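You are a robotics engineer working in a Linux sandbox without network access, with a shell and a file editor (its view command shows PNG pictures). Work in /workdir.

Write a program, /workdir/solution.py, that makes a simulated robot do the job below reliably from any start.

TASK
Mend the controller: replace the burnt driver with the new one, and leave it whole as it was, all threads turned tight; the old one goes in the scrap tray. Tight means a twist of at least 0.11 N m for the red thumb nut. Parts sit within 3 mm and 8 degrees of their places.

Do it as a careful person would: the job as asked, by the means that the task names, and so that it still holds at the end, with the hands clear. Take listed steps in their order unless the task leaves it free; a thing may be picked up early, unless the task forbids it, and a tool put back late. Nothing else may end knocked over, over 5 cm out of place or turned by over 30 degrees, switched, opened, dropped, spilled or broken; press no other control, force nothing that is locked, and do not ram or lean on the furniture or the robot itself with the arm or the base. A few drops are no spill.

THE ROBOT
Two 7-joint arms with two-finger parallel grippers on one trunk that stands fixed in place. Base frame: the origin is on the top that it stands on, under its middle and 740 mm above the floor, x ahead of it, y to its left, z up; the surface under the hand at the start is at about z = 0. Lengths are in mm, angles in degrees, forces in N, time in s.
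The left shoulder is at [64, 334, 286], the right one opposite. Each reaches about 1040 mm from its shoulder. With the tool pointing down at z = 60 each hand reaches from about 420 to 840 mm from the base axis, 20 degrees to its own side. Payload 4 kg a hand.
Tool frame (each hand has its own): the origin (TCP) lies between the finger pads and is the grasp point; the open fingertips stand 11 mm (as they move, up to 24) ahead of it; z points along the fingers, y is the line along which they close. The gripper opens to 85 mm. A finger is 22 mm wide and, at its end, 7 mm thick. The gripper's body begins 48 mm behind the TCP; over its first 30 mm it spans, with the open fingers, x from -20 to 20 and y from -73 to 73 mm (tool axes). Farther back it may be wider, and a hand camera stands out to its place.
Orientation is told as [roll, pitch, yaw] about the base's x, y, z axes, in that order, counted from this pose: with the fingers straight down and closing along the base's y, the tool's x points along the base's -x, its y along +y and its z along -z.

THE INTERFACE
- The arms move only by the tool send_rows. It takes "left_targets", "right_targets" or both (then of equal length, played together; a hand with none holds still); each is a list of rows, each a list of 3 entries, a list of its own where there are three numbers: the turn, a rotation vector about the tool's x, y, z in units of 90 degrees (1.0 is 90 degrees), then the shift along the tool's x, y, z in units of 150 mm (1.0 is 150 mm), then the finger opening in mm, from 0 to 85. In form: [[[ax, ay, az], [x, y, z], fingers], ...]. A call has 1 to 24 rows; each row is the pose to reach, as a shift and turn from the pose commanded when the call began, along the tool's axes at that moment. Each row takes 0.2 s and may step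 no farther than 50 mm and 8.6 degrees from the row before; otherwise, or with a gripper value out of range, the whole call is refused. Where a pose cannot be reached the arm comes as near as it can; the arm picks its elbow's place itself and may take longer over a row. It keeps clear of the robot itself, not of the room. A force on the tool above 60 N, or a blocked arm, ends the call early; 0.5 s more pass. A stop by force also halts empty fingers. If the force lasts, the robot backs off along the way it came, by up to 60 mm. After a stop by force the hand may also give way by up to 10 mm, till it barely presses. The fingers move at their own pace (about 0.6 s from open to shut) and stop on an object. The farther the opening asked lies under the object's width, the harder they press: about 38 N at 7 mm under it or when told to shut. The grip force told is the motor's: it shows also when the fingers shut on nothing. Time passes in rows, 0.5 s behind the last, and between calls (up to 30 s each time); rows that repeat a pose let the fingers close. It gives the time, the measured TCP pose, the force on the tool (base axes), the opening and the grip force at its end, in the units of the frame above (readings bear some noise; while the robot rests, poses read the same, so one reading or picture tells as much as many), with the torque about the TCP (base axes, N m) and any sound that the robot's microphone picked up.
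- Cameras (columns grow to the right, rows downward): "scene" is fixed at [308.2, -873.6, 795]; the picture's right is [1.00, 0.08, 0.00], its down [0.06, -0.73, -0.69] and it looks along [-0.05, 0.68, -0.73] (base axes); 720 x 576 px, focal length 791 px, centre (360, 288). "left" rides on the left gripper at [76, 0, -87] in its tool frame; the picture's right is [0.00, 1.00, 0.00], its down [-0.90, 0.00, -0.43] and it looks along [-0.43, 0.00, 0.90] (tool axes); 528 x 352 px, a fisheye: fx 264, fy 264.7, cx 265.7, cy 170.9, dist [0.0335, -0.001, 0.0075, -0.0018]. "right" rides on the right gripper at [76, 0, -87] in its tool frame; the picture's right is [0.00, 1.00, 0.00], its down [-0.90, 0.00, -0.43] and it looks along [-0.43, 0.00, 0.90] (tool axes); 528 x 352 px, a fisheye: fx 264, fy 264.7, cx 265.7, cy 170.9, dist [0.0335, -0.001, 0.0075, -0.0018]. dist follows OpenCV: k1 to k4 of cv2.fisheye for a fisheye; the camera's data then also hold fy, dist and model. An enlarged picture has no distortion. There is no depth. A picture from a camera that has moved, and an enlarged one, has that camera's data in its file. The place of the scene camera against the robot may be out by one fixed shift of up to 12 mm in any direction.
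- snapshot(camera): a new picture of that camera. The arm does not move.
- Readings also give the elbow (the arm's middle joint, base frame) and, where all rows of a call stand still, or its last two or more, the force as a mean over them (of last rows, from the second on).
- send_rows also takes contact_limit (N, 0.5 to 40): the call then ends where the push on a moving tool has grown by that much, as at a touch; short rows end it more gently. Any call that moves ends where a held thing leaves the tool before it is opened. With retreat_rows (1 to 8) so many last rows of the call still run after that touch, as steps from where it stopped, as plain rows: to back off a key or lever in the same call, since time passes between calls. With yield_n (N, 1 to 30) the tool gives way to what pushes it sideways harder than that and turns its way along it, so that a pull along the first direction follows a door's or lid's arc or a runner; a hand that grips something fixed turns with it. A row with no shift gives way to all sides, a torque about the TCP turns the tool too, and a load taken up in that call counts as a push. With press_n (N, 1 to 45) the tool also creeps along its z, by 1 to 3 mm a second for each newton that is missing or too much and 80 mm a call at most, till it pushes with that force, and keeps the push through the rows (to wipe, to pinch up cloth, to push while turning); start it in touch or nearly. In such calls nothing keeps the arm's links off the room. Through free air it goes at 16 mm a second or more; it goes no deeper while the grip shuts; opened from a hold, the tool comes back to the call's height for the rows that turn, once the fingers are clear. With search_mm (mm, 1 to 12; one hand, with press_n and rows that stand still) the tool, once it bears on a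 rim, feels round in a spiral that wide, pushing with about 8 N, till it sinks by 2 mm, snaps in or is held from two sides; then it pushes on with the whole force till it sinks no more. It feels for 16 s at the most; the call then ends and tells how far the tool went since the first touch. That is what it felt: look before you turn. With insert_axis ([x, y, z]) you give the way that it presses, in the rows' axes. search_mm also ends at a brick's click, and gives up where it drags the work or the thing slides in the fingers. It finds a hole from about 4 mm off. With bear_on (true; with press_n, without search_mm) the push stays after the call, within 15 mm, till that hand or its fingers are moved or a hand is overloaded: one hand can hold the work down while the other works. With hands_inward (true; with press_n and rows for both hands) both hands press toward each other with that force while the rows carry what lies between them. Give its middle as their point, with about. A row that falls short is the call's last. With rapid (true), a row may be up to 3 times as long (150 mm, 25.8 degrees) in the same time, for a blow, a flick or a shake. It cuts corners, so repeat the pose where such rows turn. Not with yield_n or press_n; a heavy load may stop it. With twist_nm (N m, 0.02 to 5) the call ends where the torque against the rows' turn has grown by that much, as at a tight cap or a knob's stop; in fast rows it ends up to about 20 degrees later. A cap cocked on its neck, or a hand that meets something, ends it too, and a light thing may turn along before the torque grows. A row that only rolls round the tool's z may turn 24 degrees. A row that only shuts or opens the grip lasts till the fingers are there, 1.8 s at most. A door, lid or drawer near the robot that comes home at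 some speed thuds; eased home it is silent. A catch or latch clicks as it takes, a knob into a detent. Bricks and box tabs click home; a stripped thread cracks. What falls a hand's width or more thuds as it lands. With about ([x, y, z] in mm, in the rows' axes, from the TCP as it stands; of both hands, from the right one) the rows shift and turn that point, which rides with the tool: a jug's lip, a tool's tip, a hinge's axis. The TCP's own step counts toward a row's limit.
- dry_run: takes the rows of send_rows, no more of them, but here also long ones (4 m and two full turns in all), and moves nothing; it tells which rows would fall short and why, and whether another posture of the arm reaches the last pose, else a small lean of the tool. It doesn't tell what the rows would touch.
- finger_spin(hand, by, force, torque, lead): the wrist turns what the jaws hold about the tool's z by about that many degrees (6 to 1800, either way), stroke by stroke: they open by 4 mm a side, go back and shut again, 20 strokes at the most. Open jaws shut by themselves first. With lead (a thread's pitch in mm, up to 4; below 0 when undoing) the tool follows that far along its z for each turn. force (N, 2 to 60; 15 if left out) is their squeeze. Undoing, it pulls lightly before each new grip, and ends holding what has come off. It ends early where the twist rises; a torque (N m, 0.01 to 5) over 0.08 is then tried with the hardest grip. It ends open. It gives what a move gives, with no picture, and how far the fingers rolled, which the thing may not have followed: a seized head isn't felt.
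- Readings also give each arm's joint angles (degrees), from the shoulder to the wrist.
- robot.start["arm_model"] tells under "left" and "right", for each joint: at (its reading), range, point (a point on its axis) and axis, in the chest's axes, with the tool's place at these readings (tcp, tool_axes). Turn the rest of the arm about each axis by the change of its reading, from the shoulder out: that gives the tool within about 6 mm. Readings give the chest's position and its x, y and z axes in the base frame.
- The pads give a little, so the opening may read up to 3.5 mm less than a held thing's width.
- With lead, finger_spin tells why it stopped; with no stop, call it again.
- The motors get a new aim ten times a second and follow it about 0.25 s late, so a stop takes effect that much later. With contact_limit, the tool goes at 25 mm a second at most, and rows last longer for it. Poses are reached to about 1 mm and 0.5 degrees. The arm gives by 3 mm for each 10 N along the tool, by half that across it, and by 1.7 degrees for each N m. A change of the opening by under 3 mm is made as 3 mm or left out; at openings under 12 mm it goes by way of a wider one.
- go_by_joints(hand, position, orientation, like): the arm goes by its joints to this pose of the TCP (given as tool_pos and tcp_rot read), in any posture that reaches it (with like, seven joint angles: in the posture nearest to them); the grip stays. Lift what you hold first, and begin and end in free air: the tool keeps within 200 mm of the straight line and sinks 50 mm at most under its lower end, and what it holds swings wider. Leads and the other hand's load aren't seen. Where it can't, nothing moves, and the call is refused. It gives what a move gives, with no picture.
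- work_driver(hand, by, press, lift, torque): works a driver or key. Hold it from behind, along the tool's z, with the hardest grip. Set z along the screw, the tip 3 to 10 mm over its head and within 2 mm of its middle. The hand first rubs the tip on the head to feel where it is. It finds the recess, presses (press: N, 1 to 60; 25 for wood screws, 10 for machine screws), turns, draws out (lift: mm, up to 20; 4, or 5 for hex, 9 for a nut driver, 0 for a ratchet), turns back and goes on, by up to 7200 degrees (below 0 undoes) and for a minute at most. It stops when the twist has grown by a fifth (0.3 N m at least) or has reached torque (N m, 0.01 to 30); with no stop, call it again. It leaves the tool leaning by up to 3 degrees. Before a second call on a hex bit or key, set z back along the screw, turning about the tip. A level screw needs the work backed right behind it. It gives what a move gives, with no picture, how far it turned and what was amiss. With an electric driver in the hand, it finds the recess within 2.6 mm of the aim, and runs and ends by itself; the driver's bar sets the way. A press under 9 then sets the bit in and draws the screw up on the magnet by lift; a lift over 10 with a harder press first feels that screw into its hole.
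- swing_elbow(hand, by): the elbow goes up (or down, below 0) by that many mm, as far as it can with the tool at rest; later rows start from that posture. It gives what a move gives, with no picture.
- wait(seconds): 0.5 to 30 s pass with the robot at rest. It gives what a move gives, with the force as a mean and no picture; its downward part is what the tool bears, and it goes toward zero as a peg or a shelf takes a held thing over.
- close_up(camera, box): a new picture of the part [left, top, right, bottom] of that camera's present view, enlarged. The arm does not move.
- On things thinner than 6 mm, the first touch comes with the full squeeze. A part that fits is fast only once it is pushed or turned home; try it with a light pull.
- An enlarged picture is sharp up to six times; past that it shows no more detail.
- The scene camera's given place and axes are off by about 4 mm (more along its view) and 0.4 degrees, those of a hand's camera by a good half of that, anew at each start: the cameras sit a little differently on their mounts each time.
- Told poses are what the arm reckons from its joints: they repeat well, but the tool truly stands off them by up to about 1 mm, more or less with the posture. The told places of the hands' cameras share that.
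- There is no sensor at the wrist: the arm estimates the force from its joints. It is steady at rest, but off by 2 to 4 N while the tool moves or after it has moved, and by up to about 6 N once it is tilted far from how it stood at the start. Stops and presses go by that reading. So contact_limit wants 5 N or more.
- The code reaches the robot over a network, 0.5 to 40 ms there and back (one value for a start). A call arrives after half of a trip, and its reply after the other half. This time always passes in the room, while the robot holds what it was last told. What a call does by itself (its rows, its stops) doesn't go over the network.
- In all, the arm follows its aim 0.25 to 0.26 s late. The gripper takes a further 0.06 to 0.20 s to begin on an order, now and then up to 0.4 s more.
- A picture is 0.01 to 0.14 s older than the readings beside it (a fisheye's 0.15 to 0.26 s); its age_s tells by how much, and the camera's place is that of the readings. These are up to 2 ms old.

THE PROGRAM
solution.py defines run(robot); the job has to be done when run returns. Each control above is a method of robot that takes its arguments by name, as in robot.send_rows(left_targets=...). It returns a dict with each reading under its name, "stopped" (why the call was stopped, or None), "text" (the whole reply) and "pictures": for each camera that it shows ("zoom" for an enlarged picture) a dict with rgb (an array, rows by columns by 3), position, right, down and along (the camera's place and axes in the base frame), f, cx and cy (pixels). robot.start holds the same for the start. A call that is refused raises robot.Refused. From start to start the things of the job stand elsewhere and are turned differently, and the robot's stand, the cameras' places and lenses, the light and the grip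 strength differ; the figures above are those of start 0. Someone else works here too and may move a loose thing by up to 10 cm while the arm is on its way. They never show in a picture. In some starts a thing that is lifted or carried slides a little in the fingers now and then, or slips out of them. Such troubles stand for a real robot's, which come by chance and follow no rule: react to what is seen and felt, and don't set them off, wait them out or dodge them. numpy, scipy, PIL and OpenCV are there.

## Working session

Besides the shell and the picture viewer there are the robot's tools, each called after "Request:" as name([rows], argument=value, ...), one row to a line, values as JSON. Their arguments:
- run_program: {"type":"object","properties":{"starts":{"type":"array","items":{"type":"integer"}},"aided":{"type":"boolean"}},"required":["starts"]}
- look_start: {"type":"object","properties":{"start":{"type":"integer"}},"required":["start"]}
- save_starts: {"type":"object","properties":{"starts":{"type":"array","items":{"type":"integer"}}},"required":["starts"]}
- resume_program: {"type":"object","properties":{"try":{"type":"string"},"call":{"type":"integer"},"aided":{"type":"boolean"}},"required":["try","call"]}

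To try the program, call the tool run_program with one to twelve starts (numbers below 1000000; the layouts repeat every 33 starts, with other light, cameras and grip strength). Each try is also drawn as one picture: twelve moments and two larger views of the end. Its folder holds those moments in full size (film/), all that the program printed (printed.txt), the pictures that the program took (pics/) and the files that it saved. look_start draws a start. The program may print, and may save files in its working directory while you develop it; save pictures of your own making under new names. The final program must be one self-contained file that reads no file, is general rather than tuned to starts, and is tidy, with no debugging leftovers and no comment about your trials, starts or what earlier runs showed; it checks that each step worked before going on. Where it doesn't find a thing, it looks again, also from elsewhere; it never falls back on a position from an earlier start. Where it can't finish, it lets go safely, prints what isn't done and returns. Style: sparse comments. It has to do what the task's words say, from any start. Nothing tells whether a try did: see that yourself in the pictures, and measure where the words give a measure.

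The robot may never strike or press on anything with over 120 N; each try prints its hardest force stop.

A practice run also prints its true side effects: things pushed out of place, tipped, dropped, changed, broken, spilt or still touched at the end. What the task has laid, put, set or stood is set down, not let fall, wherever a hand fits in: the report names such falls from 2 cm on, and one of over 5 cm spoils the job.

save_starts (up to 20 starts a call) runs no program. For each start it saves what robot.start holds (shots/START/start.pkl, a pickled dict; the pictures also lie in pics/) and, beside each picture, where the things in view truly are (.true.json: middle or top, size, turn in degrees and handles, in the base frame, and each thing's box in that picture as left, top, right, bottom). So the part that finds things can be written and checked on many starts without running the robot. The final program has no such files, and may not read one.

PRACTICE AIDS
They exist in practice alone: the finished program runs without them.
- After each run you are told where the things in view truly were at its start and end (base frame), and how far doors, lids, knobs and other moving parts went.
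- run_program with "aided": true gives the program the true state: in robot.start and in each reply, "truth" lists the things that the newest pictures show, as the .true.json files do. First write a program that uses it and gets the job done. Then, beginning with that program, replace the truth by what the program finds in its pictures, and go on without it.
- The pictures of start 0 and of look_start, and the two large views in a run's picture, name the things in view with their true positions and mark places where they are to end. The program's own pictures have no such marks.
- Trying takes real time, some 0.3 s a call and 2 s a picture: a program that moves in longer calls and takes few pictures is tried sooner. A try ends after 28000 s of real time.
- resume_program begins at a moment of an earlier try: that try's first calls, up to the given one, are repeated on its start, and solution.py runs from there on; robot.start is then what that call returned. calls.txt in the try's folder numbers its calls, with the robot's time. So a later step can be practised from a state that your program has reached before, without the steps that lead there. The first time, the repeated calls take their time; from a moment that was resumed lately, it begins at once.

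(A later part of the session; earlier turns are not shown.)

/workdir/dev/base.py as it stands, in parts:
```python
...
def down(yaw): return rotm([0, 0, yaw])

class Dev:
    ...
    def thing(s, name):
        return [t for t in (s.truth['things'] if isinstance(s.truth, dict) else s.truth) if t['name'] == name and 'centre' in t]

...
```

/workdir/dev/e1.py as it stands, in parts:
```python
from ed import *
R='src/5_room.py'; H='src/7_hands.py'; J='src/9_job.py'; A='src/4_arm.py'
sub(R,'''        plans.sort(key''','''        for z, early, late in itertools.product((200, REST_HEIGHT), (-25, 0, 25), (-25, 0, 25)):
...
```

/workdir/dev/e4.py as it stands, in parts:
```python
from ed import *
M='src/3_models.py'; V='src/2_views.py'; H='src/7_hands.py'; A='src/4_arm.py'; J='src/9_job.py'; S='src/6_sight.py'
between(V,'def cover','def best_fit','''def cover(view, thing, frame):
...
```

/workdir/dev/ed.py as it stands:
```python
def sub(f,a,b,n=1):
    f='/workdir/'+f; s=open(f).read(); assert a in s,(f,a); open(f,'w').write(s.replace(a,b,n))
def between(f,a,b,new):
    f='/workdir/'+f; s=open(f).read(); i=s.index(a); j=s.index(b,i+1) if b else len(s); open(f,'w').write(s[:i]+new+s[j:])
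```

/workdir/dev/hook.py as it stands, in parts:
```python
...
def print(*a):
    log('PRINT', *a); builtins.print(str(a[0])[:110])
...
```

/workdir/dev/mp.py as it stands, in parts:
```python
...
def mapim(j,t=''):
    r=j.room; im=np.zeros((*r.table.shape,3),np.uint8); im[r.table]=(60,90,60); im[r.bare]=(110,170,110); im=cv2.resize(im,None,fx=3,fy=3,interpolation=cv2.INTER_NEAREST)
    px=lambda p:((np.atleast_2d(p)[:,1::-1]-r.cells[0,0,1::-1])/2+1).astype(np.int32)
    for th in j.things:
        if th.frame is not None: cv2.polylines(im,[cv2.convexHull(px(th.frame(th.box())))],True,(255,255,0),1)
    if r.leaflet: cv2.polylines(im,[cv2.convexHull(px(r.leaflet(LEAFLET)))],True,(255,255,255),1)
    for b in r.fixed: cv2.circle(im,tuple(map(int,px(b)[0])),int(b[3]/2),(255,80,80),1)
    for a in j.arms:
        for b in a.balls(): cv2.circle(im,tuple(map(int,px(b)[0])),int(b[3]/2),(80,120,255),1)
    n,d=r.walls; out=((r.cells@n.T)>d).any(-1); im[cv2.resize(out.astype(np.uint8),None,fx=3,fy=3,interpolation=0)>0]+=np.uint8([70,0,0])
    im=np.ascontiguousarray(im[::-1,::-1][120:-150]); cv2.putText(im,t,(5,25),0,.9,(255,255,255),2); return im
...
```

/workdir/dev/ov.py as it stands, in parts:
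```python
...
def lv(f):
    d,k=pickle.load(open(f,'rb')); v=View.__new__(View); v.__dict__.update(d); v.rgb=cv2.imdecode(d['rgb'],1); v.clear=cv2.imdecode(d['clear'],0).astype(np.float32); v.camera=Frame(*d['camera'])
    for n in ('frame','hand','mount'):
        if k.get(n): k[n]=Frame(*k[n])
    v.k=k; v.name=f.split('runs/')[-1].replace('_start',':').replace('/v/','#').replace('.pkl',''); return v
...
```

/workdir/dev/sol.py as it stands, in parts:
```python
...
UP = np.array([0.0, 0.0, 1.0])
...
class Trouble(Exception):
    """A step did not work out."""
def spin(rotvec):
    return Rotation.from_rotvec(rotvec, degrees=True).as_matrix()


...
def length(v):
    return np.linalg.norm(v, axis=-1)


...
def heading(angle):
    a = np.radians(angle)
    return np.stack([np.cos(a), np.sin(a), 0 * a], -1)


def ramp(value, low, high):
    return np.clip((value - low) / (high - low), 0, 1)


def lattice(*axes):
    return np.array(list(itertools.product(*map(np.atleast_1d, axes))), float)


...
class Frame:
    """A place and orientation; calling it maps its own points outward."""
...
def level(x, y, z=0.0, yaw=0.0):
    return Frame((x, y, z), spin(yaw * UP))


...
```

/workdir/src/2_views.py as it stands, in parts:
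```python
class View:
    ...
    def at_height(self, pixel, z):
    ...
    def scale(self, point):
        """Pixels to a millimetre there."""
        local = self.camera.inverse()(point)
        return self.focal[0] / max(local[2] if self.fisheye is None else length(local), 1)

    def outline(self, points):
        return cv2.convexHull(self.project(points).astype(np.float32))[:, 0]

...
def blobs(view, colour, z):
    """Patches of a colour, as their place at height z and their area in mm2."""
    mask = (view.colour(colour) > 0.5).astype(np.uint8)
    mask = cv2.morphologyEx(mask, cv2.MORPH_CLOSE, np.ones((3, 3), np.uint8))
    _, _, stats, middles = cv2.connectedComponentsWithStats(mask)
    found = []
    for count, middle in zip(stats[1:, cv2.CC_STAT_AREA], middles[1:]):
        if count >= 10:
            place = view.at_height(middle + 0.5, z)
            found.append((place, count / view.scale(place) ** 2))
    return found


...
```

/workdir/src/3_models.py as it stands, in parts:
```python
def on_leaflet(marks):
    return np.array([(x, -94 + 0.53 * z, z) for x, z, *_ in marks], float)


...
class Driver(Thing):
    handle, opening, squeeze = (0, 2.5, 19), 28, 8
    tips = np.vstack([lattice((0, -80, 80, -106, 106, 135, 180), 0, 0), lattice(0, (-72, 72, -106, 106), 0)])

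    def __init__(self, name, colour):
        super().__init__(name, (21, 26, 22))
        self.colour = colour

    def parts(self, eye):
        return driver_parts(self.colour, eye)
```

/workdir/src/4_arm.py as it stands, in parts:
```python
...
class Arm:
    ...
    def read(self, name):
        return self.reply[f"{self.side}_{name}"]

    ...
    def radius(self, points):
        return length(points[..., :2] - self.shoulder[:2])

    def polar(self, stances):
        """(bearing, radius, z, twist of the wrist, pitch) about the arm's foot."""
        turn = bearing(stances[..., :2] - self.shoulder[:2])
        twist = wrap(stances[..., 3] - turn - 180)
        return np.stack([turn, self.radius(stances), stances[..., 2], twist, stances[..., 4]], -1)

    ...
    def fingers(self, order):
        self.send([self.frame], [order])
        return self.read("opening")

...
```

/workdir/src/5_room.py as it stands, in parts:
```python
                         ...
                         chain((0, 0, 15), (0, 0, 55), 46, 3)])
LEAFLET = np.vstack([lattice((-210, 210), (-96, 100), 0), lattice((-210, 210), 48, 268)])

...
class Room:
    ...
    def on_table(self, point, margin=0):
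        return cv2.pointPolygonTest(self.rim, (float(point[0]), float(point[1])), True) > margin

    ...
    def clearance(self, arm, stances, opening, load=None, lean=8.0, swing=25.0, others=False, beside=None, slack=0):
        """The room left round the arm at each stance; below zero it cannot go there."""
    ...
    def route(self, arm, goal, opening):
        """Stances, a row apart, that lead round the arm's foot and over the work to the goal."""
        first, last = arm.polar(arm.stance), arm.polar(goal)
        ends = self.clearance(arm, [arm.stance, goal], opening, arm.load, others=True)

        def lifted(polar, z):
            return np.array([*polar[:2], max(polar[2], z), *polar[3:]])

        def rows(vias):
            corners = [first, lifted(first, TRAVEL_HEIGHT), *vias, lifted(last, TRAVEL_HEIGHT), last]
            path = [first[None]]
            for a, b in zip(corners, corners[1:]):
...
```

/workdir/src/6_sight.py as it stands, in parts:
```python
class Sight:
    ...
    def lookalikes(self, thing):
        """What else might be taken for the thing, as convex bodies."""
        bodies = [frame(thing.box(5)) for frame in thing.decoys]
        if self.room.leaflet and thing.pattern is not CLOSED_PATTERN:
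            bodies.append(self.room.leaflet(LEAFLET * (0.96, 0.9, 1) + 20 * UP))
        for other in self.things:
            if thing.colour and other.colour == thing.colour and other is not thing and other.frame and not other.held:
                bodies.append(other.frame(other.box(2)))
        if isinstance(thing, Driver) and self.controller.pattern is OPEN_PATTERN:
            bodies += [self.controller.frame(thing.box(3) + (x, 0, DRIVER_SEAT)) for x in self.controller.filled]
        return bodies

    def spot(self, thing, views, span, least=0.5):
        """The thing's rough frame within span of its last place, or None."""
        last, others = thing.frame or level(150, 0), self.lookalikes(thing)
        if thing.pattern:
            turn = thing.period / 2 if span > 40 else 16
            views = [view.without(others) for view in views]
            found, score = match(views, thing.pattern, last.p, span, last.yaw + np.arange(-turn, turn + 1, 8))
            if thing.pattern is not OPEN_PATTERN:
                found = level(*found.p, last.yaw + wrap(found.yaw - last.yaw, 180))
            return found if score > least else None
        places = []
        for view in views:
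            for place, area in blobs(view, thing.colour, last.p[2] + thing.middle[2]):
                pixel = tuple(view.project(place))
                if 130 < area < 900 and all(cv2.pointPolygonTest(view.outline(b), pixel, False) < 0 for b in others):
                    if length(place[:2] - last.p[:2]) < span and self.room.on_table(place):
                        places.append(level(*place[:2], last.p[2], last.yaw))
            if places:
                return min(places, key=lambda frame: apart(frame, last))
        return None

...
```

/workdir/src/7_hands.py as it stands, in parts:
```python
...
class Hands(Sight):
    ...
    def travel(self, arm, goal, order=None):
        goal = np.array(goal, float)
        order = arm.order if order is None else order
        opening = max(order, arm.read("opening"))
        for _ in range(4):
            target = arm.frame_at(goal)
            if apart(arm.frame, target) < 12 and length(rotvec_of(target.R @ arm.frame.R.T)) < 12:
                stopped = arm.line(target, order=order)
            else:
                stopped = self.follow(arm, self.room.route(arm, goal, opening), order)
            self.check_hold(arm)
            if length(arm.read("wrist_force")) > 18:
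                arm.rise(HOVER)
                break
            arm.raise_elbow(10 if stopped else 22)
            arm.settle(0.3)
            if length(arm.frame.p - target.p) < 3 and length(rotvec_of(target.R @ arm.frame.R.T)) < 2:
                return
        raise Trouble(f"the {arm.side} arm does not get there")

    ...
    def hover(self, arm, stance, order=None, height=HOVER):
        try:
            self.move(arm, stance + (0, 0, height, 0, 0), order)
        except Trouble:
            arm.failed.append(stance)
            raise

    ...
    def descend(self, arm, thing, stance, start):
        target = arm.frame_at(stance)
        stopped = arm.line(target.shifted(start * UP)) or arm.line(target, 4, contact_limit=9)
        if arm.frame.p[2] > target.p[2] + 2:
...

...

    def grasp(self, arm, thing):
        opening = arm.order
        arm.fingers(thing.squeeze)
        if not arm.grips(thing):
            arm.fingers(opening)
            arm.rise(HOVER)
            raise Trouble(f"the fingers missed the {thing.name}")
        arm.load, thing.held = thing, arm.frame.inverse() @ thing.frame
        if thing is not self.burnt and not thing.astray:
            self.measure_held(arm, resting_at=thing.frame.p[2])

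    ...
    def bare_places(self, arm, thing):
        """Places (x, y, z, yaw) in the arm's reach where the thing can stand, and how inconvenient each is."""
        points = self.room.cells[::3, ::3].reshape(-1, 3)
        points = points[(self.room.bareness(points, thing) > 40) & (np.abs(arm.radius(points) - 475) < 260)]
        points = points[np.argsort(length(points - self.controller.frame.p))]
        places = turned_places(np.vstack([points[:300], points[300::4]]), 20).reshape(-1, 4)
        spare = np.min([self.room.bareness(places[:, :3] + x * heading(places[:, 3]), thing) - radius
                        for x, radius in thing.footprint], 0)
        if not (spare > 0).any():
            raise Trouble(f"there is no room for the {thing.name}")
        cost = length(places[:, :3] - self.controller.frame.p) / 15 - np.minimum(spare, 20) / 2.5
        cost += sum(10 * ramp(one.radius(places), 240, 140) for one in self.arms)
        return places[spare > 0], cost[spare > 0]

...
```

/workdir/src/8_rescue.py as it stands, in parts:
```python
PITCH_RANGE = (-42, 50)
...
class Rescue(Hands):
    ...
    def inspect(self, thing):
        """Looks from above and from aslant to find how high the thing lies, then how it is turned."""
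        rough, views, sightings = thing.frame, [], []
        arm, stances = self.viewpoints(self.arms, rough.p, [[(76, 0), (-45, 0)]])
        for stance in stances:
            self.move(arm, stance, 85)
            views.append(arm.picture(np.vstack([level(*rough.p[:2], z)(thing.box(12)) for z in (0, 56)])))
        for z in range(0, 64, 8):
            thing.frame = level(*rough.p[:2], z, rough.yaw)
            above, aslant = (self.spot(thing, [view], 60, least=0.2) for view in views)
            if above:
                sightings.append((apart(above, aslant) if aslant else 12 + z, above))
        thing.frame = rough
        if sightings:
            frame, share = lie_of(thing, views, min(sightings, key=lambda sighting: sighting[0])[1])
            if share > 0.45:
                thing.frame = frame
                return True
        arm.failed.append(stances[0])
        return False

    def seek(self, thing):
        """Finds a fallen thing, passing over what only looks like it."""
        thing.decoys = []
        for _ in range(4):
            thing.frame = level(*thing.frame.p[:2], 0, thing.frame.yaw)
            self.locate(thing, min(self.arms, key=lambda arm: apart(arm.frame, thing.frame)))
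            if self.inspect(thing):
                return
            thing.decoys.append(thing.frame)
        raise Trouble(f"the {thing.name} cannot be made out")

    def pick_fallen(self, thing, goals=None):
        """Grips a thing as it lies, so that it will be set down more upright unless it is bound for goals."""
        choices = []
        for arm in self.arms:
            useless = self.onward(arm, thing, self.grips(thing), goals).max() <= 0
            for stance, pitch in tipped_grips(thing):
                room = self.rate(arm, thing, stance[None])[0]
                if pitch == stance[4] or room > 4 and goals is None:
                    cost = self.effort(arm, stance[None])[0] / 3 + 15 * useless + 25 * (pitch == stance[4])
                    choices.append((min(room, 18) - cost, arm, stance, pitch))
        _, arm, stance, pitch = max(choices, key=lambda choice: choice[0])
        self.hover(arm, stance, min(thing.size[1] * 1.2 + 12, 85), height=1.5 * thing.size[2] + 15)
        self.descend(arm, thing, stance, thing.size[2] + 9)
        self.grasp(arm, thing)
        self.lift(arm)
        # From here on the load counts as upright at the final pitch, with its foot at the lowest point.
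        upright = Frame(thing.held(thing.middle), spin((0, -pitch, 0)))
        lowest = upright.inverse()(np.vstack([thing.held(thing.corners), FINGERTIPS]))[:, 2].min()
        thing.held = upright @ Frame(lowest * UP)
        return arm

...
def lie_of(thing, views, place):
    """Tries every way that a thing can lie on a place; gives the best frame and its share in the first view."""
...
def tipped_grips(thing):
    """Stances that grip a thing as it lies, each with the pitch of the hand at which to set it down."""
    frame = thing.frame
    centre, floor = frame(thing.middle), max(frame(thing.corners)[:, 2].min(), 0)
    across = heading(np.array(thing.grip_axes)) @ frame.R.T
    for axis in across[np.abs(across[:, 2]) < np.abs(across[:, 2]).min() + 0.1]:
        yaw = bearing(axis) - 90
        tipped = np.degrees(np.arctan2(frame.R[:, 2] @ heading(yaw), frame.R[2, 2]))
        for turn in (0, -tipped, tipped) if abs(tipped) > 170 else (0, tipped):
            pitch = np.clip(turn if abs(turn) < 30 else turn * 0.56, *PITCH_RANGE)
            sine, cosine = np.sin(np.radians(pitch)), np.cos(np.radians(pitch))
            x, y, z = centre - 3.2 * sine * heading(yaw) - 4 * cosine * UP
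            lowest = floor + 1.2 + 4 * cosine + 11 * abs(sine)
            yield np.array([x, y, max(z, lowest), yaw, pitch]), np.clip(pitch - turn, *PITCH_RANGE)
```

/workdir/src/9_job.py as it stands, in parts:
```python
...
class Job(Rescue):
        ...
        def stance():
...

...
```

View /workdir/pics/m.jpg

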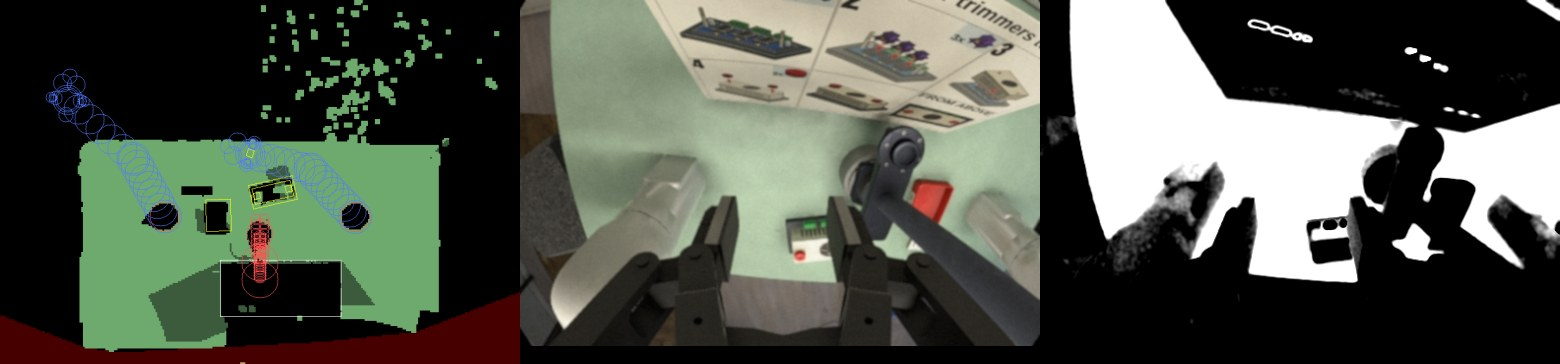

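```bash
cd /workdir/dev && python3 lg.py 028_start8 319 320 | cut -c1-90; cat > e5.py <<'E'
from ed import *
M='src/3_models.py'; V='src/2_views.py'; H='src/7_hands.py'; A='src/4_arm.py'; J='src/9_job.py'; S='src/6_sight.py'; R='src/5_room.py'; Q='src/8_rescue.py'
sub(R,'LEAFLET = np.vstack([lattice((-210, 210), (-96, 100), 0), lattice((-210, 210), 48, 268)])','LEAFLET_FACE = on_leaflet(lattice(np.linspace(-202, 202, 9), np.linspace(20, 280, 6)))')
sub(S,'LEAFLET * (0.96, 0.9, 1) + 20 * UP','LEAFLET_FACE')
sub(R,'''        first, last = arm.polar(arm.stance), arm.polar(goal)
''','''        if self.clearance(arm, goal, opening, arm.load, slack=15) < -8:
            raise Trouble(f"the {arm.side} arm has no room there")
        first, last = arm.polar(arm.stance), arm.polar(goal)
''')
sub(H,'if length(arm.read("wrist_force")) > 18:','if length(arm.read("wrist_force")) > 18 or "force" in (stopped or ""):')
sub(H,'''        cost += sum(10 * ramp(one.radius(places), 240, 140) for one in self.arms)
''','''        for foot in (0, *(one.shoulder[:2] for one in self.arms)):
            cost += 10 * ramp(length(places[:, :2] - foot), 240, 140)
''')
sub(H,'''    def grasp(self, arm, thing):
        opening = arm.order
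        arm.fingers(thing.squeeze)''','''    def grasp(self, arm, thing, squeeze=None):
        opening = arm.order
        arm.fingers(squeeze or thing.squeeze)''')
sub(Q,'''        self.hover(arm, stance, min(thing.size[1] * 1.2 + 12, 85), height=1.5 * thing.size[2] + 15)
        self.descend(arm, thing, stance, thing.size[2] + 9)
        self.grasp(arm, thing)''','''        width = np.ptp(thing.frame(thing.corners) @ heading(stance[3] + 90))
        self.hover(arm, stance, min(width + 16, 85), height=1.5 * thing.size[2] + 15)
        self.descend(arm, thing, stance, thing.size[2] + 9)
        self.grasp(arm, thing, min(width, thing.size[1]) - 5)''')
sub(Q,'''            if self.inspect(thing):
                return
            thing.decoys.append(thing.frame)''','''            try:
                return self.inspect(thing)
            except Trouble:
                thing.decoys.append(thing.frame)''')
between(Q,'        if sightings:','    def seek','''        frame, share = lie_of(thing, views, min(sightings, key=lambda one: one[0])[1]) if sightings else (None, 0)
        if share < 0.4:
            arm.failed.append(stances[0])
            raise Trouble(f"the {thing.name} cannot be made out")
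        thing.frame = frame

''')
between(Q,'            yield np.array([x, y, max(z, lowest)',None,'''            final = np.clip(pitch - turn, *PITCH_RANGE)
            top = (spin((final - pitch) * heading(yaw + 90)) @ frame.R)[2]
            if turn == 0 or top[2] > 0.7 or (spin(thing.tips)[:, 2] @ top).max() > 0.93:
                yield np.array([x, y, max(z, lowest), yaw, pitch]), final
''')
sub(Q,'3.2 * sine','4.5 * sine')
sub(Q,'each with the pitch of the hand at which to set it down.','each with a pitch of the hand at which it can rest again.')
sub(M,'lattice((0, -80, 80, -106, 106, 135, 180), 0, 0), lattice(0, (-72, 72, -106, 106), 0)','lattice((0, -64, 64, -106, 133, 180), 0, 0), lattice(0, (-71, 71, -106, 106), 0)')
sub(V,'''    mask = cv2.morphologyEx(mask, cv2.MORPH_CLOSE, np.ones((3, 3), np.uint8))
''','''    gap = 2 * int(max(view.scale(view.at_height(view.size / 2, z)), 1)) + 1
    mask = cv2.morphologyEx(mask, cv2.MORPH_CLOSE, np.ones((gap, gap), np.uint8))
''')
sub(S,'''                if 130 < area < 900 and all(cv2.pointPolygonTest(view.outline(b), pixel, False) < 0 for b in others):
                    if length(place[:2] - last.p[:2]) < span and self.room.on_table(place):
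                        places.append(level(*place[:2], last.p[2], last.yaw))''','''                sized = (90 if thing.astray else 130) < area < 900
                if sized and length(place[:2] - last.p[:2]) < span and self.room.on_table(place):
                    if all(cv2.pointPolygonTest(view.outline(body), pixel, False) < 0 for body in others):
                        places.append(level(*place[:2], last.p[2], last.yaw))''')
E
python3 e5.py; python3 build.py; sed -i 's/r.leaflet(LEAFLET)/r.leaflet(LEAFLET_FACE)/' mp.py; cat > t25.py <<'E'
from ov import *
for n in (218,220):
    v=lv(f'/workdir/runs/028_start8/v/0{n}_inspnew.pkl'); print([(p.round(),round(a)) for p,a in blobs(v,'purple',13)])
d=Driver('d','purple'); d.astray=True
for tip in d.tips:
    d.frame=Frame((0,0,20),spin(tip)); print(tip,[(int(s[3]),int(s[4]),int(f)) for s,f in tipped_grips(d) if s[4]!=f])
E
python3 t25.py
```

```text
#319 snapshot right 
  spot new driver -280.6 169.9 0.0 y70.2
#320 t630.8 travel/follow r4 p -165.0 -200.1 390.8 r 0.2 0.1 22.4 F 1.8 -0.1 0.3 Tz -0.06 
[(array([239., -63.,  13.]), 163)]
[(array([240., -62.,  13.]), 233)]
[0. 0. 0.] []
[-64.   0.   0.] [(-90, -35, 28), (90, 35, -28)]
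[64.  0.  0.] [(-90, 35, -28), (90, -35, 28)]
[-106.    0.    0.] [(-90, -42, 50), (-270, 50, -42)]
[133.   0.   0.] [(-90, 50, -42), (-270, -42, 50)]
[180.   0.   0.] [(-90, -42, 50), (-180, -42, 50), (-180, 50, -42), (-270, 50, -42), (0, 50, -42), (0, -42, 50)]
[  0. -71.   0.] [(0, -39, 31), (-180, 39, -31)]
[ 0. 71.  0.] [(0, 39, -31), (-180, -39, 31)]
[   0. -106.    0.] [(0, -42, 50), (-180, 50, -42)]
[  0. 106.   0.] [(0, 50, -42), (-180, -42, 50)]
```

```bash
cd /workdir && ls && wc -l src/*.py && ls dev && ls -d tries/* 2>/dev/null | tail -20
```

```text
bak
dev
pics
runs
shots
solution.py
src
start0
  100 src/1_basics.py
  253 src/2_views.py
  173 src/3_models.py
  211 src/4_arm.py
  172 src/5_room.py
  121 src/6_sight.py
  326 src/7_hands.py
  105 src/8_rescue.py
  450 src/9_job.py
 1911 total
base.py
build.py
c1.py
c2.py
c3.py
drops.py
e1.py
e2.py
e3.py
e4.py
e5.py
e6.py
e7.py
e8.py
ed.py
fake.py
grid.py
hook.py
ins.sh
kin.py
lg.py
mont.py
mp.py
ov.py
raw.py
sol.py
survey.py
t1.py
t10.py
t11.py
t12.py
t13.py
t14.py
t15.py
t16.py
t17.py
t17b.py
t18.py
t2.py
t20.py
t21.py
t22.py
t23.py
t24.py
t25.py
t3.py
t4.py
t5.py
t6.py
t7.py
t8.py
t9.py
x_cal.py
```

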